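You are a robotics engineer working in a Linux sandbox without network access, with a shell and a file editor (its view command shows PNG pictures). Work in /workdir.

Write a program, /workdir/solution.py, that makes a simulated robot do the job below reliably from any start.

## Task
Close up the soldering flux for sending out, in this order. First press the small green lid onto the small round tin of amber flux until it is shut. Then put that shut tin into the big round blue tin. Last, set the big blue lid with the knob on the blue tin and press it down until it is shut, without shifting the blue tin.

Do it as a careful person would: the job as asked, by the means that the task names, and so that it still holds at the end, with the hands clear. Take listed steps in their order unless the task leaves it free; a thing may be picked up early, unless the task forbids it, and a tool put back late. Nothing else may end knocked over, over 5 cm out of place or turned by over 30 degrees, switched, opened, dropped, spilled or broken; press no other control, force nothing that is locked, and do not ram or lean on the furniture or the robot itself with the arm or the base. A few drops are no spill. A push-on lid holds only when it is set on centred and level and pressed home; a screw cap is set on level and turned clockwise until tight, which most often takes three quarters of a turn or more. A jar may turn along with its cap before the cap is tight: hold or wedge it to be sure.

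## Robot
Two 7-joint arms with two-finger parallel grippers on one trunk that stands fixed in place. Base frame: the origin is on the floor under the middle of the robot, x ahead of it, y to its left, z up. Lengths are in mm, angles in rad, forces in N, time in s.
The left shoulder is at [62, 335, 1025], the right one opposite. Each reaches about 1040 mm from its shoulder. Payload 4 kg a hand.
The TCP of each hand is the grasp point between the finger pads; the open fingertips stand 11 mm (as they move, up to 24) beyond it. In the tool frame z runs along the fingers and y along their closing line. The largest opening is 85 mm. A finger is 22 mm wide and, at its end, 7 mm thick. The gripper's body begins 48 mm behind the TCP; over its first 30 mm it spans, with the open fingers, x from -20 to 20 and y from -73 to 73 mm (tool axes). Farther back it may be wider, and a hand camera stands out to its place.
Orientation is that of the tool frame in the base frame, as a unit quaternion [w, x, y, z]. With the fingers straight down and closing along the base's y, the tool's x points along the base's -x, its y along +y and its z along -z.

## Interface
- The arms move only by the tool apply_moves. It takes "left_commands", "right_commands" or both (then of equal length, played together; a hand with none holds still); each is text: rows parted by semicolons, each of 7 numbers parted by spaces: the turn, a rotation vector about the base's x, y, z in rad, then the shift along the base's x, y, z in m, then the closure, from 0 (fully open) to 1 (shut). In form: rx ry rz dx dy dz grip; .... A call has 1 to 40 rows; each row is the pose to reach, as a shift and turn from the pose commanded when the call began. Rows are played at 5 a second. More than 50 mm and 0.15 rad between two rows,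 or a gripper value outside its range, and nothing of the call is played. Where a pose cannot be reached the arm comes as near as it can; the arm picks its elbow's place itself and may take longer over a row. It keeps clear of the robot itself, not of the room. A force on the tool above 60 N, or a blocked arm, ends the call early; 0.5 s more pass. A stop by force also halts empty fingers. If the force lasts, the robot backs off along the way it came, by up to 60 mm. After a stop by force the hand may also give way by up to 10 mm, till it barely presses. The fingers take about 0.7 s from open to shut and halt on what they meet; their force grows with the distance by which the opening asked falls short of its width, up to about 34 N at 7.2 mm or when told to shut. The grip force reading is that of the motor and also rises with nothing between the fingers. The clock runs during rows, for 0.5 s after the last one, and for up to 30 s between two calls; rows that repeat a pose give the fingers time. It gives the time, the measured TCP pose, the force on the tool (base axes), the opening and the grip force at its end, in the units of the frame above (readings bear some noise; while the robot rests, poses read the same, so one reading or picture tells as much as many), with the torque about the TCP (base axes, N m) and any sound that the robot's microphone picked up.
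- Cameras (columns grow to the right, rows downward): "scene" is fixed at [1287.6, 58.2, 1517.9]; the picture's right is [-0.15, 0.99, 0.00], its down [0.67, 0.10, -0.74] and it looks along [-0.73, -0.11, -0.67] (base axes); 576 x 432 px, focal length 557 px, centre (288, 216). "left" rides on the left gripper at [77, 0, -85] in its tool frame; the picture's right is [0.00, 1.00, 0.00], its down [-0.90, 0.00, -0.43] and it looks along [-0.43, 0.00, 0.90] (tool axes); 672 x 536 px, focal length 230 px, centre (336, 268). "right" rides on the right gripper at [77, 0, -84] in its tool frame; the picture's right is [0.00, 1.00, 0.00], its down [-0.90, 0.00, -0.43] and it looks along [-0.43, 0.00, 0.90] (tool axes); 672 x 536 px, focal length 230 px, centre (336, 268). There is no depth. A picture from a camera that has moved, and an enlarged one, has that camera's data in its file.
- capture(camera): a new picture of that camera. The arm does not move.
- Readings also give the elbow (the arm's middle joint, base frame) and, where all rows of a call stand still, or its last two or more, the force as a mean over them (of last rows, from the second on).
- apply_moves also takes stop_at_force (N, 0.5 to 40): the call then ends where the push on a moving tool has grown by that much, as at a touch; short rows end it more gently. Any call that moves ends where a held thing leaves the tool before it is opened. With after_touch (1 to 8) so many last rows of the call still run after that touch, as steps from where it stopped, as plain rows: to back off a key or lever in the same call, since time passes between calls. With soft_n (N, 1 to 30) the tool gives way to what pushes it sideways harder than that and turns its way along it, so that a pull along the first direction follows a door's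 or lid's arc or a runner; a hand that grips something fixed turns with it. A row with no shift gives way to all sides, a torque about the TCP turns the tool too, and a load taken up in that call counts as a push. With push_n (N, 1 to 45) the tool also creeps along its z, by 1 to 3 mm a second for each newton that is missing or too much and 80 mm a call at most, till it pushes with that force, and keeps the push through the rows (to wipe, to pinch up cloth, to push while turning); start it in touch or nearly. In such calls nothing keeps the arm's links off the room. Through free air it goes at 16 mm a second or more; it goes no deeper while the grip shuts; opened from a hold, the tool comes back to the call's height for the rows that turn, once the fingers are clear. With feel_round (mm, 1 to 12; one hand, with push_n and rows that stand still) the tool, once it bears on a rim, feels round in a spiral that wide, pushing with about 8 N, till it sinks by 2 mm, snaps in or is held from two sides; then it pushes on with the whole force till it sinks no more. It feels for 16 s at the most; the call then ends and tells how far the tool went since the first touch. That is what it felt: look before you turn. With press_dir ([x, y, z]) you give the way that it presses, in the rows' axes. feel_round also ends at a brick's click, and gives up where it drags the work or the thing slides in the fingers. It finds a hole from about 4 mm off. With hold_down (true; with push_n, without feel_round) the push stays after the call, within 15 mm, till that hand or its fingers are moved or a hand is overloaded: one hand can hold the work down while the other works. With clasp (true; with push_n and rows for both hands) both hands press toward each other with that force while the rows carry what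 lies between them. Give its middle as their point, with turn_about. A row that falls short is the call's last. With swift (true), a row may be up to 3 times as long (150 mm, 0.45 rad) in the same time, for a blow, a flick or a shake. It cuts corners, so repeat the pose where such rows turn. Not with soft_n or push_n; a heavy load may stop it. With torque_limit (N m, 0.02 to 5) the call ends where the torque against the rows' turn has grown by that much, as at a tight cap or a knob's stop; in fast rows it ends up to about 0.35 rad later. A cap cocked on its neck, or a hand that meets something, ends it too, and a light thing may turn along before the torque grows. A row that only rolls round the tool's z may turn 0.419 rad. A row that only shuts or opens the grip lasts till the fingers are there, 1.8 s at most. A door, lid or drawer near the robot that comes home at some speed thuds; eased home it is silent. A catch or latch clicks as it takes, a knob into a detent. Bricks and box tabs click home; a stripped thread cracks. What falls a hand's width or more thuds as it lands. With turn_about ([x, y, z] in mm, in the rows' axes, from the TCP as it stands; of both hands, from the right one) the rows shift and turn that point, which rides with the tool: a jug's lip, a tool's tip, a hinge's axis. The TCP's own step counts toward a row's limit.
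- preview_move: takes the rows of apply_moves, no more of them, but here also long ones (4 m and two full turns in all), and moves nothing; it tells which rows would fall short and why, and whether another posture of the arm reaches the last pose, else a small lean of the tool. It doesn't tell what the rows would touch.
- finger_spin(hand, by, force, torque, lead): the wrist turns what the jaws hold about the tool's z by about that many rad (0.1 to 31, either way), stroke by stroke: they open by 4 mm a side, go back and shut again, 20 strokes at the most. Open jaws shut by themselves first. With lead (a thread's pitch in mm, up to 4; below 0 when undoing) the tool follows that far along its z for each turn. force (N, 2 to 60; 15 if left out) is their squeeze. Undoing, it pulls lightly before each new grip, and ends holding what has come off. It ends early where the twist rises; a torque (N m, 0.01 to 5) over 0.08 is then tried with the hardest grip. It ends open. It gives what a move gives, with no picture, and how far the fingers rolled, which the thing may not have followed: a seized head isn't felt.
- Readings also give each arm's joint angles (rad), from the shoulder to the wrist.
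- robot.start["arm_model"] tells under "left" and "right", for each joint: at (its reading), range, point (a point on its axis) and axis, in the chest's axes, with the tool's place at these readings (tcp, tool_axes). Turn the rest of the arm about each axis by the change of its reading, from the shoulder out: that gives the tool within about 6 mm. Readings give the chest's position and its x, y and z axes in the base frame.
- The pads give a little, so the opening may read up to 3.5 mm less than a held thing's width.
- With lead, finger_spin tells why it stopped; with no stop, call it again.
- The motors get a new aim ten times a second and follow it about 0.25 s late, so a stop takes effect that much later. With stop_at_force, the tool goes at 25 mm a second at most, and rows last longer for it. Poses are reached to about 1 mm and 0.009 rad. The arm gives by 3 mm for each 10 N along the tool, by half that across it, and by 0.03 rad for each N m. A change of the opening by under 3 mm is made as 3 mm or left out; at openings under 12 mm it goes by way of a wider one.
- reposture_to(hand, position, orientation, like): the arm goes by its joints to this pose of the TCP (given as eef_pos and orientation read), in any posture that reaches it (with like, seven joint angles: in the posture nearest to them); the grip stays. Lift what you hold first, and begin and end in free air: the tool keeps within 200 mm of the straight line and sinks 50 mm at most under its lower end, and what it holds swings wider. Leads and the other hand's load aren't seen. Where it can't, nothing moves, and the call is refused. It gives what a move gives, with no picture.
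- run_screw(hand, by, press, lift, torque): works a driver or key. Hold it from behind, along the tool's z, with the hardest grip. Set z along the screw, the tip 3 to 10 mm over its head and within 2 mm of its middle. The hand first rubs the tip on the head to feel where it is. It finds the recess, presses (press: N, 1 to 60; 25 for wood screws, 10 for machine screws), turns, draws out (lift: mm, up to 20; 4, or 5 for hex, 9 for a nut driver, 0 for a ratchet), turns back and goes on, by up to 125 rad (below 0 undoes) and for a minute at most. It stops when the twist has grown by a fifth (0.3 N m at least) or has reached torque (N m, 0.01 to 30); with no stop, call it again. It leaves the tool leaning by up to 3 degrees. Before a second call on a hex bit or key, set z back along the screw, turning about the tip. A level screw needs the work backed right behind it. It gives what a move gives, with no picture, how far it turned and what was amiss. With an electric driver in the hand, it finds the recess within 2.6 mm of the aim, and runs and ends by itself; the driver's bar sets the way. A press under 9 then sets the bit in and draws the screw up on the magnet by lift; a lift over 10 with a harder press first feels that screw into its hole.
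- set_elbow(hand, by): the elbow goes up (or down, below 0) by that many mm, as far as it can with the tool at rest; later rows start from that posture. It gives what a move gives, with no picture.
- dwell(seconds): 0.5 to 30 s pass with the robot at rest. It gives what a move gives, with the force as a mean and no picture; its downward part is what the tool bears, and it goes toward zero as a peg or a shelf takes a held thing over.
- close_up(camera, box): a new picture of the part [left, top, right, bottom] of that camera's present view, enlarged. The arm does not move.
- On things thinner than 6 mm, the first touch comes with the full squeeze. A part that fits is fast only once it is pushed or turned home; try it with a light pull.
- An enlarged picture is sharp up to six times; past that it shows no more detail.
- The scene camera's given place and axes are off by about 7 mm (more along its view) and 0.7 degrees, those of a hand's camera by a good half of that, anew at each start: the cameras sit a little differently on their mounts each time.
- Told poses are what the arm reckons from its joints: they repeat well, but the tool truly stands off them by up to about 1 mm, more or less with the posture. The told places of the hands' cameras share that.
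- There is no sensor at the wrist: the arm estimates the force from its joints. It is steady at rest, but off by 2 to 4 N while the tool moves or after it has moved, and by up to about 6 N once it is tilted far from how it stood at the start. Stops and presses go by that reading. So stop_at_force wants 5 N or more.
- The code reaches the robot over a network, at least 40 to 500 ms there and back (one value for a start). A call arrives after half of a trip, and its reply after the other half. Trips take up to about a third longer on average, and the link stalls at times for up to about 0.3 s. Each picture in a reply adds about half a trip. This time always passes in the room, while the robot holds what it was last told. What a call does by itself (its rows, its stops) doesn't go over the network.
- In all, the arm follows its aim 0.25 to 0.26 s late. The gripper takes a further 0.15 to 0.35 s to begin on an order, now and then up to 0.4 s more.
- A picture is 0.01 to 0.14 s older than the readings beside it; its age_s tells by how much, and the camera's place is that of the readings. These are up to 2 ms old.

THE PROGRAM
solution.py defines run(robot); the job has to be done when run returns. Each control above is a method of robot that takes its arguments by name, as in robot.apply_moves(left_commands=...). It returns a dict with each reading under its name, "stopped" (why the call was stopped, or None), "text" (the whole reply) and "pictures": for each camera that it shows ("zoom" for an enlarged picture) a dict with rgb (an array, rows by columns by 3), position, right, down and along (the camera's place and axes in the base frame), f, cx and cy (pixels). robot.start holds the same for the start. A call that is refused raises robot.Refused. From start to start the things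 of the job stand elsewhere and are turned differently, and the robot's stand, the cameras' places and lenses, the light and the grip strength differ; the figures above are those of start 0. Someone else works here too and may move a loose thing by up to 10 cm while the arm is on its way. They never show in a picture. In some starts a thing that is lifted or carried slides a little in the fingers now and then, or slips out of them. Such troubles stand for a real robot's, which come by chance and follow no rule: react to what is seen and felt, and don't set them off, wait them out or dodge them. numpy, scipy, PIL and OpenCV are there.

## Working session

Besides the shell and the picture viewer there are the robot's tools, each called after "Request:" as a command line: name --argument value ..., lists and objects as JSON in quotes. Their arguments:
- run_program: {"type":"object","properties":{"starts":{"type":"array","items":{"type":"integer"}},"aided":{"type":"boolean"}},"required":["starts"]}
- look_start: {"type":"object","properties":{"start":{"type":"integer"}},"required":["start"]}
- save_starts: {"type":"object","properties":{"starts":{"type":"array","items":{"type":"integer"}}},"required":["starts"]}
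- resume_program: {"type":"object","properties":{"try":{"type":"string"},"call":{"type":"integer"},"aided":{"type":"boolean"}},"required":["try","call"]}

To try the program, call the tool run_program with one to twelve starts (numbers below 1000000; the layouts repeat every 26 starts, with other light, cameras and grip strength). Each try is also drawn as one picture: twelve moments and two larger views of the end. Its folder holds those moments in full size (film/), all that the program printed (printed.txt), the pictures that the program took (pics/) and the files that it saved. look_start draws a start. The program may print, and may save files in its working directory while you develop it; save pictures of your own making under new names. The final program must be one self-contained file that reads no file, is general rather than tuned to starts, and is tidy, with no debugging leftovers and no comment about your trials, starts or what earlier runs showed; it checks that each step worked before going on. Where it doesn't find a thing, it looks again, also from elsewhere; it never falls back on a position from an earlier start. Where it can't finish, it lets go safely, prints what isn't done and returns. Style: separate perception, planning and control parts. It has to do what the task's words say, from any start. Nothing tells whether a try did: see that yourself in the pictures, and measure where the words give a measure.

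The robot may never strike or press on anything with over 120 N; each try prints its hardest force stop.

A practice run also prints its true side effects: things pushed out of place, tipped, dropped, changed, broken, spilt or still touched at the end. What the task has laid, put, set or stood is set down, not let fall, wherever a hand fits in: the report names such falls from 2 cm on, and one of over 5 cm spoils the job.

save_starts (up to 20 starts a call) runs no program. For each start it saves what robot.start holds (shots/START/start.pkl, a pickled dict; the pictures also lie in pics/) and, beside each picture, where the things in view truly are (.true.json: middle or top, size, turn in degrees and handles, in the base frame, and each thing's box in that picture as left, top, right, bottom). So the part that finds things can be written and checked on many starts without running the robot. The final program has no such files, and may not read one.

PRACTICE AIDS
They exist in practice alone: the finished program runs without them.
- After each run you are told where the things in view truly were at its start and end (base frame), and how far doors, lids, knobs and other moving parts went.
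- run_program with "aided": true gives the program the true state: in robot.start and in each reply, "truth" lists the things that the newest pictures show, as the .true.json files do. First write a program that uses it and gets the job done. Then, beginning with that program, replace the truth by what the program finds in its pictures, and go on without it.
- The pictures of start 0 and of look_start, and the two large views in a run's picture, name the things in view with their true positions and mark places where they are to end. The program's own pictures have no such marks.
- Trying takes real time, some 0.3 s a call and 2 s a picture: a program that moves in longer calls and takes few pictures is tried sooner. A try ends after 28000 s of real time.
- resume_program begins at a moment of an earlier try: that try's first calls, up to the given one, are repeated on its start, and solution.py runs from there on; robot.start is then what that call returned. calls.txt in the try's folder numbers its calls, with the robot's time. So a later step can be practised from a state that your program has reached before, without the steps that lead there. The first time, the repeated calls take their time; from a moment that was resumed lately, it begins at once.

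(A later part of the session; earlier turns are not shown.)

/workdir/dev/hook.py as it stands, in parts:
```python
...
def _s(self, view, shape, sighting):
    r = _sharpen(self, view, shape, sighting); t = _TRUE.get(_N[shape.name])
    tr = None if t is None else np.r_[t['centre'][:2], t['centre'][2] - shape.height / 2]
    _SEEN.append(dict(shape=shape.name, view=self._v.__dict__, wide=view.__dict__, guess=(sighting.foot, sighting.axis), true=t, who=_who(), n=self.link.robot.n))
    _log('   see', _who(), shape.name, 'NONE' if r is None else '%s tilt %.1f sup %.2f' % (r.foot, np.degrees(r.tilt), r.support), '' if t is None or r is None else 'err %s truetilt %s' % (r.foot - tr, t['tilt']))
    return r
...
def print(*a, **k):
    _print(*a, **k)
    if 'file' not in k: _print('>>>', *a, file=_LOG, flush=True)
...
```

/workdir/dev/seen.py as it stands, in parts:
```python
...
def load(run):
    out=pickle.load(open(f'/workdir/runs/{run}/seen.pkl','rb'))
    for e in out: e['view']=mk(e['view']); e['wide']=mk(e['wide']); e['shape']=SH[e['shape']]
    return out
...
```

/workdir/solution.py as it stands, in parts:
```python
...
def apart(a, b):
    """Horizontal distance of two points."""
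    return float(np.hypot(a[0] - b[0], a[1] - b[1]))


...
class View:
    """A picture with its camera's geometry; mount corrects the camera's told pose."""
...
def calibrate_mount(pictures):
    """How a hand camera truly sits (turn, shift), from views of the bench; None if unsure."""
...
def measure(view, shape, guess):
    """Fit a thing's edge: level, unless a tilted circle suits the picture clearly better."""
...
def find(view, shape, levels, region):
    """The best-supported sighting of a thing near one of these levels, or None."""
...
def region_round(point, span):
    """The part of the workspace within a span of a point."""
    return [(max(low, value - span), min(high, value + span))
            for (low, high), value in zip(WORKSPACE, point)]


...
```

```bash
cd /workdir && sed -n 800,1203p solution.py
```

```text
                return
        raise Setback(f"the {shape.name} is no longer where it was")

    def places_to_look(self, shape):
        """Where it was last seen, then where the room's camera suggests, then all along."""
        if shape in self.known:
            yield self.known.pop(shape).foot, SAFE_HEIGHT
        self.withdraw()
        for hint in hints(self.scene.view(), shape, LEVELS[shape]):
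            yield hint.foot, SAFE_HEIGHT
        side = np.sign(self.arm.reach.shoulder[1])
        for x, y in ((650, 450), (800, 300), (650, 200), (750, 50), (620, -50)):
            yield np.array([x, side * y, BENCH]), BENCH + 230

    def search(self, shape):
        """Find a thing, with an empty hand."""
        near = shape in self.known and apart(self.known[shape].foot, self.arm.aim) < 80
        sighting = self.look(shape) if near else None
        places = self.places_to_look(shape)
        while sighting is None:
            place = next(places, None)
            if place is None:
                raise NotFound(f"the {shape.name} was not found")
            self.hover(*place)
            sighting = self.look(shape, span=300.0)
        return sighting

    def check_load(self):
        """Measure how the lid lies in the fingers now."""
        arm, load = self.arm, self.load
        view = self.camera.view()
        guess = Sighting(arm.position + arm.rotation.apply(load.foot),
                         arm.rotation.apply(load.axis))
        seen = self.camera.sharpen(view, load.shape, guess)
        if seen is None:
            levels = guess.foot[2] - np.array([0.0, 8.0])
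            seen = find(view, load.shape, levels, region_round(guess.foot, 25))
            seen = seen and self.camera.sharpen(view, load.shape, seen)
        if seen is None or not self.grips():
            raise Setback(f"the {load.shape.name} is not in the fingers as it should be")
        load.foot = arm.rotation.inv().apply(seen.foot - arm.position)
        load.axis = arm.rotation.inv().apply(seen.axis)

    def grips(self):
        width = KNOB_WIDTH if self.load.shape is BIG_LID else 2 * SMALL_LID.radius
        return width - 6 < self.arm.opening < width + 3

    def in_blue_tin(self, sighting):
        return (BLUE_TIN in self.known
                and apart(sighting.foot, self.known[BLUE_TIN].foot) < BLUE_TIN.radius - 20)

    # ---- handling

    def approach(self, shape, tip_at, opening, ignored=()):
        """Come to rest just over a known thing, following it if it has been moved.

        tip_at(sighting, rotation) tells where the fingertips are to go; returns the sighting.
        """
        arm = self.arm
        sighting = self.known[shape]

        def stops(rotation):
            place = tip_at(sighting, rotation) - fingertip(rotation, opening)
            return [place, place + 45 * UP]

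        arm.set_opening(opening)
        for _ in range(5):
            wish = np.arctan2(sighting.axis[1], sighting.axis[0]) if sighting.tilt > 0.1 else None
            obstacles = self.obstacles(shape, *ignored)
            rotation = arm.reach.choose(stops, opening, obstacles, POSTURES, wish)
            if rotation is None:
                raise NoRoom(f"the hand cannot get at the {shape.name}")
            self.travel(stops(rotation)[1], rotation)
            sighting = self.search(shape)
            if np.linalg.norm(stops(rotation)[1] - arm.aim) < 6:
                top = sighting.foot[2] + shape.height
                arm.move(at_height(stops(rotation)[0], top + 8 - fingertip(rotation, opening)[2]),
                         rotation, pace=15.0)
                return sighting
        raise Setback(f"the {shape.name} does not stay in place")

    def take(self, shape, ignored=()):
        """Grip a lid (the small one by its rim, the big one by its knob) as low as it goes."""
        arm = self.arm
        opening, width = ((KNOB_OPENING, KNOB_WIDTH) if shape is BIG_LID
                          else (SMALL_OPENING, 2 * shape.radius))

        def tip_at(sighting, rotation):
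            if shape is BIG_LID:
                tip, back = sighting.foot + BIG_LID_FACE * sighting.axis, 2.5
            else:
                floor = BENCH + BLUE_TIN_FLOOR * self.in_blue_tin(sighting)
                tip = at_height(sighting.foot + 4 * sighting.axis, floor)
                back = 2.5 + 0.2 * (sighting.foot[2] - floor)
            return tip - back * ahead(heading_of(rotation))

        sighting = self.approach(shape, tip_at, opening, ignored)
        rotation = arm.aim_rotation
        lowest = (tip_at(sighting, rotation) - fingertip(rotation, opening))[2]
        if not arm.lower_until_touch(lowest - 14) or abs(arm.position[2] - lowest) > 5:
            raise Setback(f"the fingers did not come down round the {shape.name}")
        growth = (fingertip(rotation, opening) - fingertip(rotation, width))[2]
        arm.move(arm.aim + (growth + 0.3) * UP)
        arm.set_opening(width - 12)
        inverse = arm.rotation.inv()
        self.load = Load(shape, inverse.apply(sighting.foot - arm.position),
                         inverse.apply(sighting.axis))
        if self.free_spot is None:
            self.free_spot = at_height(sighting.foot, BENCH)
        del self.known[shape]
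        self.check_load()
        if sighting.tilt > STEEP:
            raise Setback(f"the {shape.name} did not lie flat")
        return sighting

    def load_place(self, foot, rotation):
        """The TCP place that puts the held lid's foot at a point."""
        return foot - rotation.apply(self.load.foot)

    def load_dip(self):
        """Measure the held lid, and tell how far its edge dips out of level."""
        self.check_load()
        slope = np.hypot(*self.arm.aim_rotation.apply(self.load.axis)[:2])
        if slope > ASKEW:
            raise Setback(f"the {self.load.shape.name} has turned in the fingers")
        return slope * self.load.shape.radius

    def resting_place(self, spot, rotation):
        """The TCP place at which the load, level or not, stands on a spot."""
        lowest = rotation.apply(self.load.outline())[:, 2].min()
        return at_height(self.load_place(spot, rotation), spot[2] - lowest)

    def carry_pose(self, stops, ignored=(), slack=0.0):
        """An orientation for all stops(rotation) that keeps the load level, or within a slack."""
        def tilt(posture):
            return np.arccos(min(posture.apply(self.load.axis)[2], 1.0))

        others = sorted((posture for posture in POSTURES if tilt(posture) < slack), key=tilt)
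        obstacles = self.obstacles(*ignored)
        for posture in [levelled(POSTURES[0], self.load.axis)] + others:
            rotation = self.arm.reach.choose(stops, SMALL_OPENING, obstacles, [posture])
            if rotation is not None:
                return rotation
        raise NoRoom(f"the {self.load.shape.name} cannot be brought there level")

    def let_go(self):
        """Open the fingers and lift them off."""
        arm, load = self.arm, self.load
        foot = arm.position + arm.rotation.apply(load.foot)
        self.known[load.shape] = Sighting(foot if self.grips() else at_height(foot, BENCH), UP)
        self.load = None
        arm.set_opening(KNOB_OPENING if load.shape is BIG_LID else SMALL_OPENING)
        arm.rise_to(arm.aim[2] + 45)

    def hold_over(self, tin_shape, aside):
        """Bring the held lid level over its tin; returns the middle of the tin's rim.

        aside(spot, rotation) leads from the tin to where the lid does not hide it from the camera.
        """
        arm, headroom = self.arm, self.load.headroom

        def stops(rotation):
            return [self.load_place(over + offset, rotation)
                    for offset in (-(headroom + 12) * UP, aside(over, rotation))]

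        for _ in range(6):
            tin = self.known[tin_shape]
            over = at_height(tin.foot, BENCH + tin_shape.height + headroom)
            rotation = self.carry_pose(stops, [tin_shape])
            self.travel(stops(rotation)[1], rotation)
            seen = self.look(tin_shape)
            if seen is None:
                self.glimpse(tin_shape)
            elif apart(seen.foot, tin.foot) < 12 and self.load_dip() < 4:
                arm.move(self.load_place(at_height(seen.foot, over[2]), rotation), pace=self.pace())
                if self.load_dip() < 1.5:
                    return seen.foot + tin_shape.height * UP
        raise Setback(f"the {self.load.shape.name} could not be brought over the {tin_shape.name}")

    def hook_over(self, rim):
        """Dip the lid's near edge behind the rim, slide it up to the tin, and level it there."""
        arm = self.arm
        level = arm.aim_rotation
        forward = ahead(heading_of(level))
        dipped = Rotation.from_rotvec(HOOK_DIP * np.cross(forward, UP)) * level
        for along, above, rotation in ((-3.5, 9.0, dipped), (-3.5, 1.2, dipped),
                                       (1.5, 1.2, dipped), (2.0, -2.5, level)):
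            foot = rim + along * forward + above * UP
            arm.move(self.load_place(foot, rotation), rotation, pace=6.0)

    def set_on(self, tin_shape, seat, aside):
        """Set the held lid on its tin, centred and level."""
        arm, load = self.arm, self.load
        self.link.snapped = False
        for _ in range(4):
            rim = self.hold_over(tin_shape, aside)
            seated = self.load_place(rim + (seat - tin_shape.height) * UP, arm.aim_rotation)[2]
            if tin_shape is FLUX_TIN:
                self.hook_over(rim)
            else:
                arm.line_up(load.foot, rim + 2.5 * UP)
            touched = arm.lower_until_touch(seated - 10, pace=1.2)
            if self.link.snapped or (touched and abs(arm.position[2] - seated) < 2.8):
                return
            arm.rise_to(seated + tin_shape.height - seat + load.headroom, pace=10.0)
        raise Setback(f"the {load.shape.name} did not go onto the {tin_shape.name}")

    def press_shut(self):
        """Press the lid under the hand, firmly at the least, and harder till it has snapped."""
        self.arm.press(lambda force: force > 20 and self.link.snapped)

    def press_home(self, shape, seat, ignored=()):
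        """Press the middle of a lid that lies on its tin, with shut fingers."""
        arm = self.arm

        def tip_at(sighting, _):
            return at_height(sighting.foot, BENCH + seat + shape.height)

        sighting = self.approach(shape, tip_at, 0.0, ignored)
        if not sighting.lies_at(BENCH + seat):
            return
        top = (tip_at(sighting, None) - fingertip(arm.aim_rotation, 0.0))[2]
        if arm.lower_until_touch(top - 12) and abs(arm.position[2] - top) < 5:
            self.press_shut()
        arm.rise_to(top + 45)

    def set_back(self):
        """Set the load down on the free spot."""
        rotation = self.carry_pose(lambda rotation: [self.resting_place(self.free_spot, rotation)],
                                   slack=np.pi)
        place = self.resting_place(self.free_spot, rotation)
        self.travel(place + self.load.headroom * UP, rotation)
        self.arm.lower_until_touch(place[2] - 15)

    def recover(self):
        """After a setback: set down what is still held, if need be where it is, and rise."""
        self.arm.play([0.0] * 2)
        if self.load:
            for way_down in (self.set_back, lambda: self.arm.lower_until_touch(BENCH)):
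                with suppress(Setback):
                    if self.grips():
                        way_down()
                    break
            self.let_go()
        self.arm.rise_to(SAFE_HEIGHT)


class Job:
    """The three steps, each tried till it is seen to have worked."""

    def __init__(self, robot):
        self.link = Link(robot)
        self.known = {}
        self.right = Worker(self.link, "right", self.known)
        self.left = Worker(self.link, "left", self.known)
        self.flux_shut = self.flux_packed = self.blue_shut = False

    def prepare(self):
        """Note roughly where the things are, and bring both hands into working posture."""
        view = View(self.link.start["pictures"]["scene"])
        for shape in LEVELS:
            for hint in hints(view, shape, (BENCH,))[:1]:
                self.known[shape] = hint
        for hand in (self.left, self.right):
            with suppress(Setback):
                hand.get_ready()

    def calibrate(self, hand, beside):
        """Calibrate a hand's camera over the bench beside the blue tin, unless that is done."""
        if not hand.calibrated:
            tin = self.known.get(BLUE_TIN)
            middle = tin.foot if tin else np.array([np.mean(WORKSPACE[0]), 0.0, BENCH])
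            hand.calibrate(middle + [0.0, beside, 0.0])

    def shut_flux_tin(self):
        """Set the green lid on the flux tin, unless it lies there, and press it home."""
        hand = self.right
        lid = hand.search(SMALL_LID)
        if not lid.lies_at(BENCH + SMALL_SEAT):
            if lid.lies_at(BENCH) or FLUX_TIN not in self.known:
                hand.search(FLUX_TIN)
            hand.take(SMALL_LID)
            hand.set_on(FLUX_TIN, SMALL_SEAT, partial(uncovering, known=self.known))
            hand.let_go()
        hand.press_home(SMALL_LID, SMALL_SEAT, [FLUX_TIN])

    def lift_flux_tin(self):
        """Lift the flux tin by its lid: it comes along only if it is shut."""
        hand, arm = self.right, self.right.arm
        hand.search(SMALL_LID)
        lid = hand.take(SMALL_LID, [FLUX_TIN])
        self.known.pop(FLUX_TIN, None)
        hand.load.below = SMALL_SEAT
        arm.rise_to(arm.aim[2] + hand.load.headroom, pace=8.0)
        hand.go_over(arm.aim + uncovering(lid.foot, arm.aim_rotation, self.known), arm.aim_rotation)
        self.flux_shut = lid.foot[2] > BENCH + 6 and not hand.look(FLUX_TIN, lid.foot, span=50.0)
        if not self.flux_shut:
            hand.load.below = 0.0
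            raise Setback("the green lid does not hold on the flux tin")

    def lower_into_blue_tin(self):
        """Carry the held flux tin low to the blue tin's side, over its rim, and onto its floor."""
        hand, arm = self.right, self.right.arm

        def stops(rotation):
            spot = tin.foot + 10 * ahead(arm.reach.outward(tin.foot))
            place = hand.resting_place(at_height(spot, BENCH + BLUE_TIN_FLOOR), rotation)
            return [place, place + (BLUE_TIN.height + hand.load.headroom) * UP]

        tin = self.known[BLUE_TIN]
        if arm.aim[2] < BENCH + BLUE_TIN.height and apart(arm.aim, tin.foot) > BLUE_TIN.radius:
            beside = np.copysign(BLUE_TIN.radius + 90, arm.aim[1] - tin.foot[1])
            hand.go_over(tin.foot + [0.0, beside, 0.0], hand.carry_pose(stops, slack=0.45))
            hand.check_load()
        for _ in range(5):
            tin = self.known[BLUE_TIN]
            rotation = hand.carry_pose(stops, slack=0.45)
            hand.travel(stops(rotation)[1], rotation)
            seen = hand.look(BLUE_TIN)
            if seen is None:
                hand.glimpse(BLUE_TIN)
            elif apart(seen.foot, tin.foot) < 4:
                break
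        else:
            raise Setback("the blue tin does not stay in place")
        hand.check_load()
        floor = stops(rotation)[0][2]
        touched = arm.lower_until_touch(floor - 14, pace=4.5)
        if not (touched and hand.grips() and abs(arm.position[2] - floor) < 9):
            raise Setback("the flux tin did not come down on the blue tin's floor")
        hand.let_go()

    def pack_flux_tin(self):
        """The first two steps: shut the flux tin and stand it in the blue tin."""
        hand = self.right
        self.calibrate(hand, -260.0)
        hand.search(BLUE_TIN)
        if not self.flux_shut:
            self.shut_flux_tin()
        try:
            self.lift_flux_tin()
        except NoRoom:
            if not (self.flux_shut and hand.in_blue_tin(self.known[SMALL_LID])):
                raise
        else:
            self.lower_into_blue_tin()
        lid = hand.search(SMALL_LID)
        if not (lid.lies_at(BENCH + BLUE_TIN_FLOOR + SMALL_SEAT) and hand.in_blue_tin(lid)):
            raise Setback("the flux tin does not stand in the blue tin")
        del self.known[SMALL_LID]
        self.flux_packed = True

    def shut_blue_tin(self):
        """The last step: set the big lid on the blue tin and press it home."""
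        hand = self.left
        self.calibrate(hand, 160.0)
        lid = hand.search(BIG_LID)
        if self.link.snapped:
            hand.press_home(BIG_LID, BIG_SEAT, [BLUE_TIN])
        else:
            if lid.lies_at(BENCH) or BLUE_TIN not in self.known:
                hand.search(BLUE_TIN)
            hand.take(BIG_LID)
            back = unit(at_height(hand.free_spot - self.known[BLUE_TIN].foot, 0.0))
            hand.set_on(BLUE_TIN, BIG_SEAT, lambda *_: 140 * back)
            hand.press_shut()
            hand.let_go()
        if not (self.link.snapped and hand.search(BIG_LID).lies_at(BENCH + BIG_SEAT)):
            raise Setback("the blue lid did not snap shut")
        self.blue_shut = True

    @staticmethod
    def persist(worker, step, done):
        """Repeat a step till done(), then take the hand away."""
        fruitless = 0
        for _ in range(ATTEMPTS):
            try:
                step()
            except Setback as setback:
                print(f"Setback: {setback}.")
                fruitless += isinstance(setback, NotFound)
                with suppress(Setback):
                    worker.recover()
            if done() or fruitless == SEARCHES:
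                break
        for way_out in (worker.recover, worker.withdraw):
            with suppress(Setback):
                way_out()

    def run(self):
        self.prepare()
        self.persist(self.right, self.pack_flux_tin, lambda: self.flux_packed)
        if self.flux_packed:
            self.link.snapped = False
            self.persist(self.left, self.shut_blue_tin, lambda: self.blue_shut)


def run(robot):
    job = Job(robot)
    job.run()
    undone = [text for done, text in ((job.flux_shut, "shutting the flux tin"),
                                      (job.flux_packed, "putting it into the blue tin"),
                                      (job.blue_shut, "shutting the blue tin")) if not done]
    print("Not done: " + ", ".join(undone) + "." if undone else "All three steps are done.")
```

Request:
run_program --starts '[19,20,21,22,23,24,25]' --aided false

```text
start 19: the program ran to its end; ended at 248 s after 140 calls; force stops 0; side effects: none; picture: runs/032_start19/film.png
truly, at the start (base frame, mm): flux tin middle [670.0, -202.0, 769.0], turned 54.0 degrees; spares tin middle [666.0, 24.0, 802.0], turned -17.0 degrees; lid middle [690.0, 300.0, 777.0], turned -90.0 degrees
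truly, at the end (base frame, mm): spares tin middle [666.0, 24.0, 802.0], turned -17.0 degrees; lid middle [666.0, 24.0, 848.0], turned -114.0 degrees; torch charging plug middle [638.0, -651.0, 797.0], turned -90.0 degrees; six volt battery middle [865.0, 445.0, 813.0], turned -93.0 degrees; torch slider middle [581.0, -655.0, 792.0], slid to 0.0 (shut 0.0, open 7.0); yellow torch middle [599.0, -655.0, 775.0], turned -90.0 degrees; six volt battery middle [925.0, 441.0, 813.0], turned -89.0 degrees; black meter lead middle [875.0, 283.0, 763.0]; soldering iron switch middle [599.0, -735.0, 800.0], turned to -12.0 degrees (shut -12.0, open 12.0); power strip switch middle [690.0, -735.0, 800.0], turned to 12.0 degrees (shut -12.0, open 12.0); worn power switch button middle [931.0, -528.0, 807.0], slid to -0.0 (shut 0.0, open 3.0); fan bottom plate middle [954.0, -414.0, 787.0], turned -68.0 degrees; worn power switch middle [939.0, -514.0, 805.0], turned -118.0 degrees; red battery connector middle [961.0, -422.0, 807.0], turned -68.0 degrees; red battery wire middle [973.0, -410.0, 815.0]; black battery wire middle [961.0, -389.0, 796.0]
truly, parts that move: voltmeter dial turns from 0 (shut) to 90 (open) degrees: 0 at the start, 0 to 0 on the way, 0 at the end; torch slider slides from 0 (shut) to 7 (open) mm: 0 at the start, 0 to 0 on the way, 0 at the end; soldering iron switch turns from -12 (shut) to 12 (open) degrees: -12 at the start, -12 to -12 on the way, -12 at the end; power strip switch turns from -12 (shut) to 12 (open) degrees: 12 at the start, 12 to 12 on the way, 12 at the end; new power switch button slides from 0 (shut) to 3 (open) mm: -0 at the start, -0 to -0 on the way, -0 at the end; worn power switch button slides from 0 (shut) to 3 (open)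 mm: -0 at the start, -0 to -0 on the way, -0 at the end; brass wool slides from 0 (shut) to 11 (open) mm: -0 at the start, -0 to -0 on the way, -0 at the end
All three steps are done.

start 20: the program ran to its end; ended at 263 s after 142 calls; force stops 0; side effects: none; picture: runs/032_start20/film.png
truly, at the start (base frame, mm): flux tin middle [689.0, -289.0, 769.0], turned 6.0 degrees; spares tin middle [685.0, 51.0, 802.0], turned -85.0 degrees; lid middle [740.0, 300.0, 777.0], turned -90.0 degrees
truly, at the end (base frame, mm): spares tin middle [685.0, 51.0, 802.0], turned -85.0 degrees; lid middle [685.0, 51.0, 848.0], turned -111.0 degrees; torch charging plug middle [688.0, -651.0, 797.0], turned -90.0 degrees; torch slider middle [631.0, -655.0, 792.0], slid to 0.0 (shut 0.0, open 7.0); yellow torch middle [649.0, -655.0, 775.0], turned -90.0 degrees; soldering iron switch middle [649.0, -735.0, 800.0], turned to -12.0 degrees (shut -12.0, open 12.0); power strip switch middle [741.0, -735.0, 800.0], turned to 12.0 degrees (shut -12.0, open 12.0); black meter lead middle [925.0, 283.0, 763.0]; worn power switch button middle [981.0, -528.0, 807.0], slid to -0.0 (shut 0.0, open 3.0); fan bottom plate middle [1004.0, -414.0, 787.0], turned -68.0 degrees; worn power switch middle [989.0, -514.0, 805.0], turned -118.0 degrees; soldering iron plug middle [653.0, -808.0, 810.0], turned -90.0 degrees; red battery connector middle [1011.0, -422.0, 807.0], turned -68.0 degrees; power strip cord middle [845.0, -735.0, 790.0]; charger lead middle [915.0, -661.0, 778.0]; black battery wire middle [1011.0, -388.0, 796.0]
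truly, parts that move: torch slider slides from 0 (shut) to 7 (open) mm: 0 at the start, 0 to 0 on the way, 0 at the end; soldering iron switch turns from -12 (shut) to 12 (open) degrees: -12 at the start, -12 to -12 on the way, -12 at the end; power strip switch turns from -12 (shut) to 12 (open) degrees: 12 at the start, 12 to 12 on the way, 12 at the end; new power switch button slides from 0 (shut) to 3 (open) mm: -0 at the start, -0 to -0 on the way, -0 at the end; voltmeter dial turns from 0 (shut) to 90 (open) degrees: 0 at the start, 0 to 0 on the way, 0 at the end; brass wool slides from 0 (shut) to 11 (open) mm: -0 at the start, -0 to -0 on the way, -0 at the end; worn power switch button slides from 0 (shut) to 3 (open) mm: -0 at the start, -0 to -0 on the way, -0 at the end
All three steps are done.

start 21: the program ran to its end; ended at 255 s after 140 calls; force stops 0; side effects: none; picture: runs/032_start21/film.png
truly, at the start (base frame, mm): flux tin middle [639.0, -346.0, 769.0], turned 84.0 degrees; spares tin middle [693.0, -11.0, 802.0], turned 159.0 degrees; lid middle [690.0, 250.0, 777.0], turned -90.0 degrees
truly, at the end (base frame, mm): spares tin middle [693.0, -11.0, 802.0], turned 159.0 degrees; lid middle [693.0, -11.0, 848.0], turned -111.0 degrees; six volt battery middle [865.0, 395.0, 813.0], turned -93.0 degrees; torch charging plug middle [638.0, -701.0, 797.0], turned -90.0 degrees; torch slider middle [581.0, -705.0, 792.0], slid to 0.0 (shut 0.0, open 7.0); six volt battery middle [925.0, 391.0, 813.0], turned -89.0 degrees; yellow torch middle [599.0, -705.0, 775.0], turned -90.0 degrees; fan bottom plate middle [954.0, -464.0, 787.0], turned -68.0 degrees; black meter lead middle [875.0, 233.0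, 763.0]; red battery connector middle [961.0, -472.0, 807.0], turned -68.0 degrees; black battery wire middle [961.0, -439.0, 796.0]; worn power switch button middle [931.0, -578.0, 807.0], slid to -0.0 (shut 0.0, open 3.0); worn power switch middle [939.0, -564.0, 805.0], turned -118.0 degrees; red battery wire middle [973.0, -460.0, 815.0]; six volt battery middle [985.0, 387.0, 813.0], turned -85.0 degrees; fan control board middle [969.0, -529.0, 807.0], turned -118.0 degrees
truly, parts that move: torch slider slides from 0 (shut) to 7 (open) mm: 0 at the start, 0 to 0 on the way, 0 at the end; new power switch button slides from 0 (shut) to 3 (open) mm: -0 at the start, -0 to -0 on the way, -0 at the end; voltmeter dial turns from 0 (shut) to 90 (open) degrees: 0 at the start, 0 to 0 on the way, 0 at the end; brass wool slides from 0 (shut) to 11 (open) mm: -0 at the start, -0 to -0 on the way, -0 at the end; worn power switch button slides from 0 (shut) to 3 (open) mm: -0 at the start, -0 to -0 on the way, -0 at the end
All three steps are done.

start 22: the program ran to its end; ended at 359 s after 171 calls; force stops 0; side effects: none; picture: runs/032_start22/film.png
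truly, at the start (base frame, mm): flux tin middle [696.0, -274.0, 769.0], turned 85.0 degrees; spares tin middle [760.0, -91.0, 802.0], turned -90.0 degrees; lid middle [740.0, 300.0, 777.0], turned -90.0 degrees
truly, at the end (base frame, mm): spares tin middle [760.0, -91.0, 802.0], turned -90.0 degrees; lid middle [760.0, -91.0, 848.0], turned -118.0 degrees; torch charging plug middle [688.0, -651.0, 797.0], turned -90.0 degrees; torch slider middle [631.0, -655.0, 792.0], slid to 0.0 (shut 0.0, open 7.0); yellow torch middle [649.0, -655.0, 775.0], turned -90.0 degrees; six volt battery middle [915.0, 445.0, 813.0], turned -93.0 degrees; soldering iron switch middle [649.0, -735.0, 800.0], turned to -12.0 degrees (shut -12.0, open 12.0); power strip switch middle [741.0, -735.0, 800.0], turned to 12.0 degrees (shut -12.0, open 12.0); six volt battery middle [975.0, 441.0, 813.0], turned -89.0 degrees; black meter lead middle [925.0, 283.0, 763.0]; worn power switch button middle [981.0, -528.0, 807.0], slid to -0.0 (shut 0.0, open 3.0); fan bottom plate middle [1004.0, -414.0, 787.0], turned -68.0 degrees; worn power switch middle [989.0, -514.0, 805.0], turned -118.0 degrees; soldering iron plug middle [653.0, -808.0, 810.0], turned -90.0 degrees; red battery connector middle [1011.0, -422.0, 807.0], turned -68.0 degrees; power strip cord middle [845.0, -735.0, 790.0]
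truly, parts that move: torch slider slides from 0 (shut) to 7 (open) mm: 0 at the start, 0 to 0 on the way, 0 at the end; soldering iron switch turns from -12 (shut) to 12 (open) degrees: -12 at the start, -12 to -12 on the way, -12 at the end; power strip switch turns from -12 (shut) to 12 (open) degrees: 12 at the start, 12 to 12 on the way, 12 at the end; new power switch button slides from 0 (shut) to 3 (open) mm: -0 at the start, -0 to -0 on the way, -0 at the end; worn power switch button slides from 0 (shut) to 3 (open) mm: -0 at the start, -0 to -0 on the way, -0 at the end; fan speed slider slides from 0 (shut) to 5 (open) mm: 0 at the start, 0 to 0 on the way, 0 at the end; voltmeter dial turns from 0 (shut) to 90 (open) degrees: 0 at the start, 0 to 0 on the way, 0 at the end; brass wool slides from 0 (shut) to 11 (open) mm: -0 at the start, -0 to -0 on the way, -0 at the end
All three steps are done.

start 23: the program ran to its end; ended at 239 s after 140 calls; force stops 0; side effects: none; picture: runs/032_start23/film.png
truly, at the start (base frame, mm): flux tin middle [656.0, -161.0, 769.0], turned 134.0 degrees; spares tin middle [644.0, 52.0, 802.0], turned 86.0 degrees; lid middle [690.0, 300.0, 777.0], turned -90.0 degrees
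truly, at the end (base frame, mm): spares tin middle [644.0, 52.0, 802.0], turned 86.0 degrees; lid middle [644.0, 52.0, 848.0], turned -113.0 degrees; torch charging plug middle [638.0, -651.0, 797.0], turned -90.0 degrees; six volt battery middle [865.0, 445.0, 813.0], turned -93.0 degrees; torch slider middle [581.0, -655.0, 792.0], slid to 0.0 (shut 0.0, open 7.0); yellow torch middle [599.0, -655.0, 775.0], turned -90.0 degrees; six volt battery middle [925.0, 441.0, 813.0], turned -89.0 degrees; black meter lead middle [875.0, 283.0, 763.0]; soldering iron switch middle [599.0, -735.0, 800.0], turned to -12.0 degrees (shut -12.0, open 12.0); power strip switch middle [690.0, -735.0, 800.0], turned to 12.0 degrees (shut -12.0, open 12.0); worn power switch button middle [931.0, -528.0, 807.0], slid to -0.0 (shut 0.0, open 3.0); fan bottom plate middle [954.0, -414.0, 787.0], turned -68.0 degrees; worn power switch middle [939.0, -514.0, 805.0], turned -118.0 degrees; red battery connector middle [961.0, -422.0, 807.0], turned -68.0 degrees; red battery wire middle [973.0, -410.0, 815.0]; black battery wire middle [961.0, -389.0, 796.0]
truly, parts that move: voltmeter dial turns from 0 (shut) to 90 (open) degrees: 0 at the start, 0 to 0 on the way, 0 at the end; torch slider slides from 0 (shut) to 7 (open) mm: 0 at the start, 0 to 0 on the way, 0 at the end; soldering iron switch turns from -12 (shut) to 12 (open) degrees: -12 at the start, -12 to -12 on the way, -12 at the end; power strip switch turns from -12 (shut) to 12 (open) degrees: 12 at the start, 12 to 12 on the way, 12 at the end; new power switch button slides from 0 (shut) to 3 (open) mm: -0 at the start, -0 to -0 on the way, -0 at the end; worn power switch button slides from 0 (shut) to 3 (open) mm: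 -0 at the start, -0 to -0 on the way, -0 at the end
All three steps are done.

start 24: the program ran to its end; ended at 306 s after 146 calls; force stops 0; side effects: none; picture: runs/032_start24/film.png
truly, at the start (base frame, mm): flux tin middle [671.0, -188.0, 769.0], turned 151.0 degrees; spares tin middle [753.0, 56.0, 802.0], turned 9.0 degrees; lid middle [740.0, 300.0, 777.0], turned -90.0 degrees
truly, at the end (base frame, mm): spares tin middle [753.0, 56.0, 802.0], turned 9.0 degrees; lid middle [753.0, 56.0, 848.0], turned -108.0 degrees; torch charging plug middle [688.0, -651.0, 797.0], turned -90.0 degrees; torch slider middle [631.0, -655.0, 792.0], slid to 0.0 (shut 0.0, open 7.0); yellow torch middle [649.0, -655.0, 775.0], turned -90.0 degrees; six volt battery middle [915.0, 445.0, 813.0], turned -93.0 degrees; soldering iron switch middle [649.0, -735.0, 800.0], turned to -12.0 degrees (shut -12.0, open 12.0); power strip switch middle [740.0, -735.0, 800.0], turned to 12.0 degrees (shut -12.0, open 12.0); black meter lead middle [925.0, 283.0, 763.0]; worn power switch button middle [981.0, -528.0, 807.0], slid to -0.0 (shut 0.0, open 3.0); fan bottom plate middle [1004.0, -414.0, 787.0], turned -68.0 degrees; worn power switch middle [989.0, -514.0, 805.0], turned -118.0 degrees; soldering iron plug middle [653.0, -808.0, 810.0], turned -90.0 degrees; power strip cord middle [845.0, -735.0, 790.0]; charger lead middle [915.0, -661.0, 778.0]; black battery wire middle [1011.0, -389.0, 796.0]
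truly, parts that move: torch slider slides from 0 (shut) to 7 (open) mm: 0 at the start, 0 to 0 on the way, 0 at the end; soldering iron switch turns from -12 (shut) to 12 (open) degrees: -12 at the start, -12 to -12 on the way, -12 at the end; power strip switch turns from -12 (shut) to 12 (open) degrees: 12 at the start, 12 to 12 on the way, 12 at the end; new power switch button slides from 0 (shut) to 3 (open) mm: -0 at the start, -0 to -0 on the way, -0 at the end; voltmeter dial turns from 0 (shut) to 90 (open) degrees: 0 at the start, 0 to 0 on the way, 0 at the end; brass wool slides from 0 (shut) to 11 (open) mm: -0 at the start, -0 to -0 on the way, -0 at the end; worn power switch button slides from 0 (shut) to 3 (open) mm: -0 at the start, -0 to -0 on the way, -0 at the end
All three steps are done.

start 25: the program ran to its end; ended at 271 s after 146 calls; force stops 0; side effects: none; picture: runs/032_start25/film.png
truly, at the start (base frame, mm): flux tin middle [726.0, -313.0, 769.0], turned 163.0 degrees; spares tin middle [731.0, 11.0, 802.0], turned 102.0 degrees; lid middle [740.0, 350.0, 777.0], turned -90.0 degrees
truly, at the end (base frame, mm): spares tin middle [732.0, 10.0, 802.0], turned 102.0 degrees; lid middle [732.0, 10.0, 848.0], turned -117.0 degrees; torch slider middle [631.0, -605.0, 792.0], slid to 0.0 (shut 0.0, open 7.0); torch charging plug middle [688.0, -601.0, 797.0], turned -90.0 degrees; yellow torch middle [649.0, -605.0, 775.0], turned -90.0 degrees; soldering iron switch middle [649.0, -685.0, 800.0], turned to -12.0 degrees (shut -12.0, open 12.0); power strip switch middle [740.0, -685.0, 800.0], turned to 12.0 degrees (shut -12.0, open 12.0); six volt battery middle [915.0, 495.0, 813.0], turned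 -93.0 degrees; soldering iron plug middle [653.0, -758.0, 810.0], turned -90.0 degrees; black meter lead middle [925.0, 333.0, 763.0]; power strip plug middle [743.0, -758.0, 810.0], turned -90.0 degrees; six volt battery middle [975.0, 491.0, 813.0], turned -89.0 degrees; power strip cord middle [845.0, -685.0, 790.0]; worn power switch button middle [981.0, -478.0, 807.0], slid to -0.0 (shut 0.0, open 3.0); charger lead middle [915.0, -611.0, 778.0]; worn power switch middle [989.0, -464.0, 805.0], turned -118.0 degrees
truly, parts that move: torch slider slides from 0 (shut) to 7 (open) mm: 0 at the start, 0 to 0 on the way, 0 at the end; soldering iron switch turns from -12 (shut) to 12 (open) degrees: -12 at the start, -12 to -12 on the way, -12 at the end; power strip switch turns from -12 (shut) to 12 (open) degrees: 12 at the start, 12 to 12 on the way, 12 at the end; new power switch button slides from 0 (shut) to 3 (open) mm: -0 at the start, -0 to -0 on the way, -0 at the end; worn power switch button slides from 0 (shut) to 3 (open) mm: -0 at the start, -0 to -0 on the way, -0 at the end; fan speed slider slides from 0 (shut) to 5 (open) mm: 0 at the start, 0 to 0 on the way, 0 at the end; night lamp slider slides from 0 (shut) to 5 (open) mm: 0 at the start, 0 to 0 on the way, 0 at the end; voltmeter dial turns from 0 (shut) to 90 (open) degrees: 0 at the start, 0 to 0 on the way, 0 at the end
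All three steps are done.
```

View /workdir/runs/032_start22/film.png

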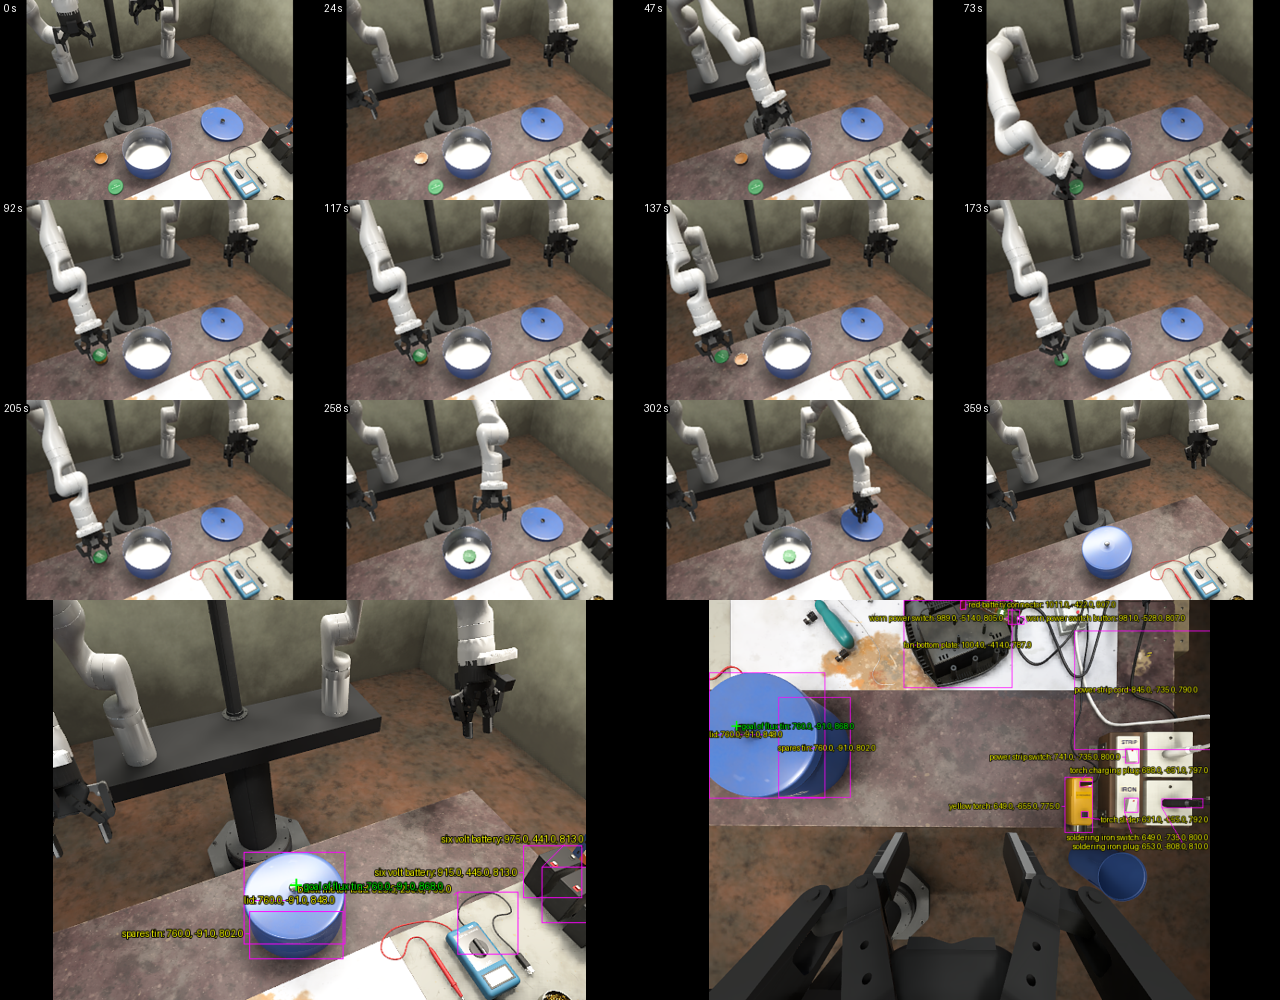

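```bash
cd /workdir && for s in 19 20 21 22 23 24 25; do echo "== $s"; ls runs/032_start$s | tr '\n' ' '; echo; cat runs/032_start$s/printed.txt; ls runs/032_start$s/pics | grep -c png; done; sed -n 1,60p runs/032_start19/calls.txt | cut -c1-200; cat dev/replay_pics.py
```

```text
== 19
calls.txt film film.png pics printed.txt solution.py 
All three steps are done.
60
== 20
calls.txt film film.png pics printed.txt solution.py 
All three steps are done.
61
== 21
calls.txt film film.png pics printed.txt solution.py 
All three steps are done.
60
== 22
calls.txt film film.png pics printed.txt solution.py 
All three steps are done.
72
== 23
calls.txt film film.png pics printed.txt solution.py 
All three steps are done.
60
== 24
calls.txt film film.png pics printed.txt solution.py 
All three steps are done.
60
== 25
calls.txt film film.png pics printed.txt solution.py 
All three steps are done.
60
1 6.7 s apply_moves
2 12.0 s apply_moves
3 17.2 s apply_moves
4 22.4 s apply_moves
5 26.0 s apply_moves
6 26.2 s capture
7 30.1 s apply_moves
8 30.2 s capture
9 32.5 s apply_moves
10 32.6 s capture
11 36.5 s apply_moves
12 36.7 s capture
13 42.3 s apply_moves
14 42.5 s capture
15 42.9 s close_up
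16 47.0 s apply_moves
17 47.1 s capture
18 47.8 s close_up
19 50.4 s apply_moves
20 50.5 s capture
21 51.0 s close_up
22 53.4 s apply_moves
23 56.1 s apply_moves
24 58.1 s apply_moves
25 58.3 s capture
26 58.8 s close_up
27 60.8 s apply_moves
28 63.6 s apply_moves
29 64.9 s apply_moves
30 66.9 s apply_moves
31 67.0 s capture
32 67.2 s close_up
33 69.2 s apply_moves
34 73.0 s apply_moves
35 73.1 s capture
36 73.5 s close_up
37 73.8 s capture
38 74.0 s close_up
39 75.9 s apply_moves
40 76.0 s capture
41 76.2 s close_up
42 79.6 s apply_moves
43 81.2 s apply_moves
44 82.7 s apply_moves
45 85.9 s apply_moves
46 88.1 s apply_moves
47 90.2 s apply_moves
48 91.8 s apply_moves
49 94.2 s apply_moves
50 95.6 s apply_moves
51 96.8 s apply_moves
52 96.9 s capture
53 97.5 s close_up
54 99.5 s apply_moves
55 101.7 s apply_moves
56 103.8 s apply_moves
57 105.8 s apply_moves
58 107.8 s apply_moves
59 109.8 s apply_moves
60 111.5 s apply_moves
import sys,glob,json,numpy as np,importlib.util as u
from PIL import Image
s=u.spec_from_file_location('s',sys.argv[1]+'/solution.py'); S=u.module_from_spec(s); sys.modules['s']=S; s.loader.exec_module(S)
np.set_printoptions(precision=1,suppress=True)
def pic(f):
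    j=json.load(open(f[:-4]+'.json')); j={k:np.array(v) if isinstance(v,list) else v for k,v in j.items()}; j['rgb']=np.array(Image.open(f).convert('RGB')); return j
fs=[f for f in sorted(glob.glob(sys.argv[1]+'/pics/*_left.png'))][1:]
m=S.calibrate_mount([pic(f) for f in fs[:4]]); print(m)
for f in fs[4:]:
    v=S.View(pic(f),m)
    t=S.find(v,S.BLUE_TIN,(760.,),S.region_round(v.origin,300))
    l=S.find(v,S.BIG_LID,(760.,795.,832.,850.,865.),S.region_round(v.origin,300))
    print(f[-12:],v.origin,'tin',t and (t.foot,round(t.support,2)),'lid',l and (l.foot,round(np.degrees(l.tilt),1),l.axis[:2]*57.3))
```

```bash
cd /workdir && cat > dev/verify.py <<'EOF'
import sys,glob,json,numpy as np,importlib.util as u
from PIL import Image, ImageDraw
dirs=sorted(glob.glob('runs/%s_start*'%sys.argv[1]),key=lambda d:int(d.split('start')[1]))
s=u.spec_from_file_location('s',dirs[0]+'/solution.py'); S=u.module_from_spec(s); sys.modules['s']=S; s.loader.exec_module(S)
np.set_printoptions(precision=1,suppress=True)
def pic(f):
    j=json.load(open(f[:-4]+'.json')); j={k:np.array(v) if isinstance(v,list) else v for k,v in j.items()}; j['rgb']=np.array(Image.open(f).convert('RGB')); return j
tiles=[]
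for d in dirs:
    fs=sorted(glob.glob(d+'/pics/*.png'))
    right=[f for f in fs if f.endswith('_right.png')][1:]
    m=S.calibrate_mount([pic(f) for f in right[:4]])
    if m is None: m=S.calibrate_mount([pic(f) for f in right[:8]])
    last=right[-1]; z=fs[fs.index(last)+1]
    v=S.View(pic(last),m)
    l=S.find(v,S.SMALL_LID,(760.,773.),S.region_round(v.origin,250))
    l=S.measure(S.View(pic(z),m),S.SMALL_LID,l)
    t=S.find(v,S.BLUE_TIN,(760.,),S.region_round(v.origin,250))
    print(d,'green lid foot',l.foot,'tilt %.1f'%np.degrees(l.tilt),'off blue tin centre %.1f'%S.apart(l.foot,t.foot))
    a=Image.open(last).convert('RGB').crop((168,60,504,396)).resize((220,220))
    films=sorted(glob.glob(d+'/film/*.png'))
    b=Image.open(films[-1]).convert('RGB'); 
    im=Image.new('RGB',(220+293,220)); im.paste(a,(0,0)); im.paste(b.resize((293,220)),(220,0)); ImageDraw.Draw(im).text((3,3),d.split('/')[1],fill=(255,255,0)); tiles.append(im)
W=3; H=(len(tiles)+W-1)//W
sheet=Image.new('RGB',(513*W,220*H))
for i,t in enumerate(tiles): sheet.paste(t,(513*(i%W),220*(i//W)))
sheet.save('dev/verify_%s.png'%sys.argv[1])
EOF
ls runs/032_start22/film; python3 dev/verify.py 032; sed -n 28,85p runs/032_start22/calls.txt | tr '\n' ';'
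```

```text
00_0s.png
01_24s.png
02_47s.png
03_73s.png
04_92s.png
05_117s.png
06_137s.png
07_173s.png
08_205s.png
09_258s.png
10_302s.png
11_359s.png
runs/032_start19 green lid foot [673.2  29.3 775.9] tilt 0.0 off blue tin centre 8.7
runs/032_start20 green lid foot [692.2  57.1 776.8] tilt 0.0 off blue tin centre 10.4
runs/032_start21 green lid foot [699.4  -7.4 776.1] tilt 0.0 off blue tin centre 9.0
runs/032_start22 green lid foot [768.5 -88.4 775.7] tilt 0.0 off blue tin centre 9.2
runs/032_start23 green lid foot [650.9  57.5 776.3] tilt 0.0 off blue tin centre 9.0
runs/032_start24 green lid foot [761.   61.5 777.2] tilt 0.0 off blue tin centre 9.4
runs/032_start25 green lid foot [739.3  13.8 775.4] tilt 0.0 off blue tin centre 8.8
28 73.4 s apply_moves;29 74.9 s apply_moves;30 77.5 s apply_moves;31 77.8 s capture;32 78.4 s close_up;33 80.9 s apply_moves;34 86.2 s apply_moves;35 86.5 s capture;36 87.4 s close_up;37 88.3 s capture;38 88.9 s close_up;39 91.8 s apply_moves;40 92.2 s capture;41 92.8 s close_up;42 96.6 s apply_moves;43 98.5 s apply_moves;44 100.2 s apply_moves;45 103.7 s apply_moves;46 105.7 s apply_moves;47 107.9 s apply_moves;48 110.7 s apply_moves;49 111.1 s capture;50 111.9 s close_up;51 112.6 s capture;52 113.3 s close_up;53 116.3 s apply_moves;54 116.6 s capture;55 117.3 s close_up;56 121.0 s apply_moves;57 122.9 s apply_moves;58 124.6 s apply_moves;59 128.1 s apply_moves;60 130.1 s apply_moves;61 132.2 s apply_moves;62 135.1 s apply_moves;63 135.5 s capture;64 136.3 s close_up;65 137.0 s capture;66 137.5 s close_up;67 140.5 s apply_moves;68 140.9 s capture;69 141.5 s close_up;70 145.2 s apply_moves;71 147.1 s apply_moves;72 148.9 s apply_moves;73 152.4 s apply_moves;74 154.6 s apply_moves;75 156.9 s apply_moves;76 158.9 s apply_moves;77 161.8 s apply_moves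;78 163.4 s apply_moves;79 165.0 s apply_moves;80 165.5 s capture;81 166.5 s close_up;82 169.0 s apply_moves;83 171.2 s apply_moves;84 173.5 s apply_moves;85 175.8 s apply_moves;
```

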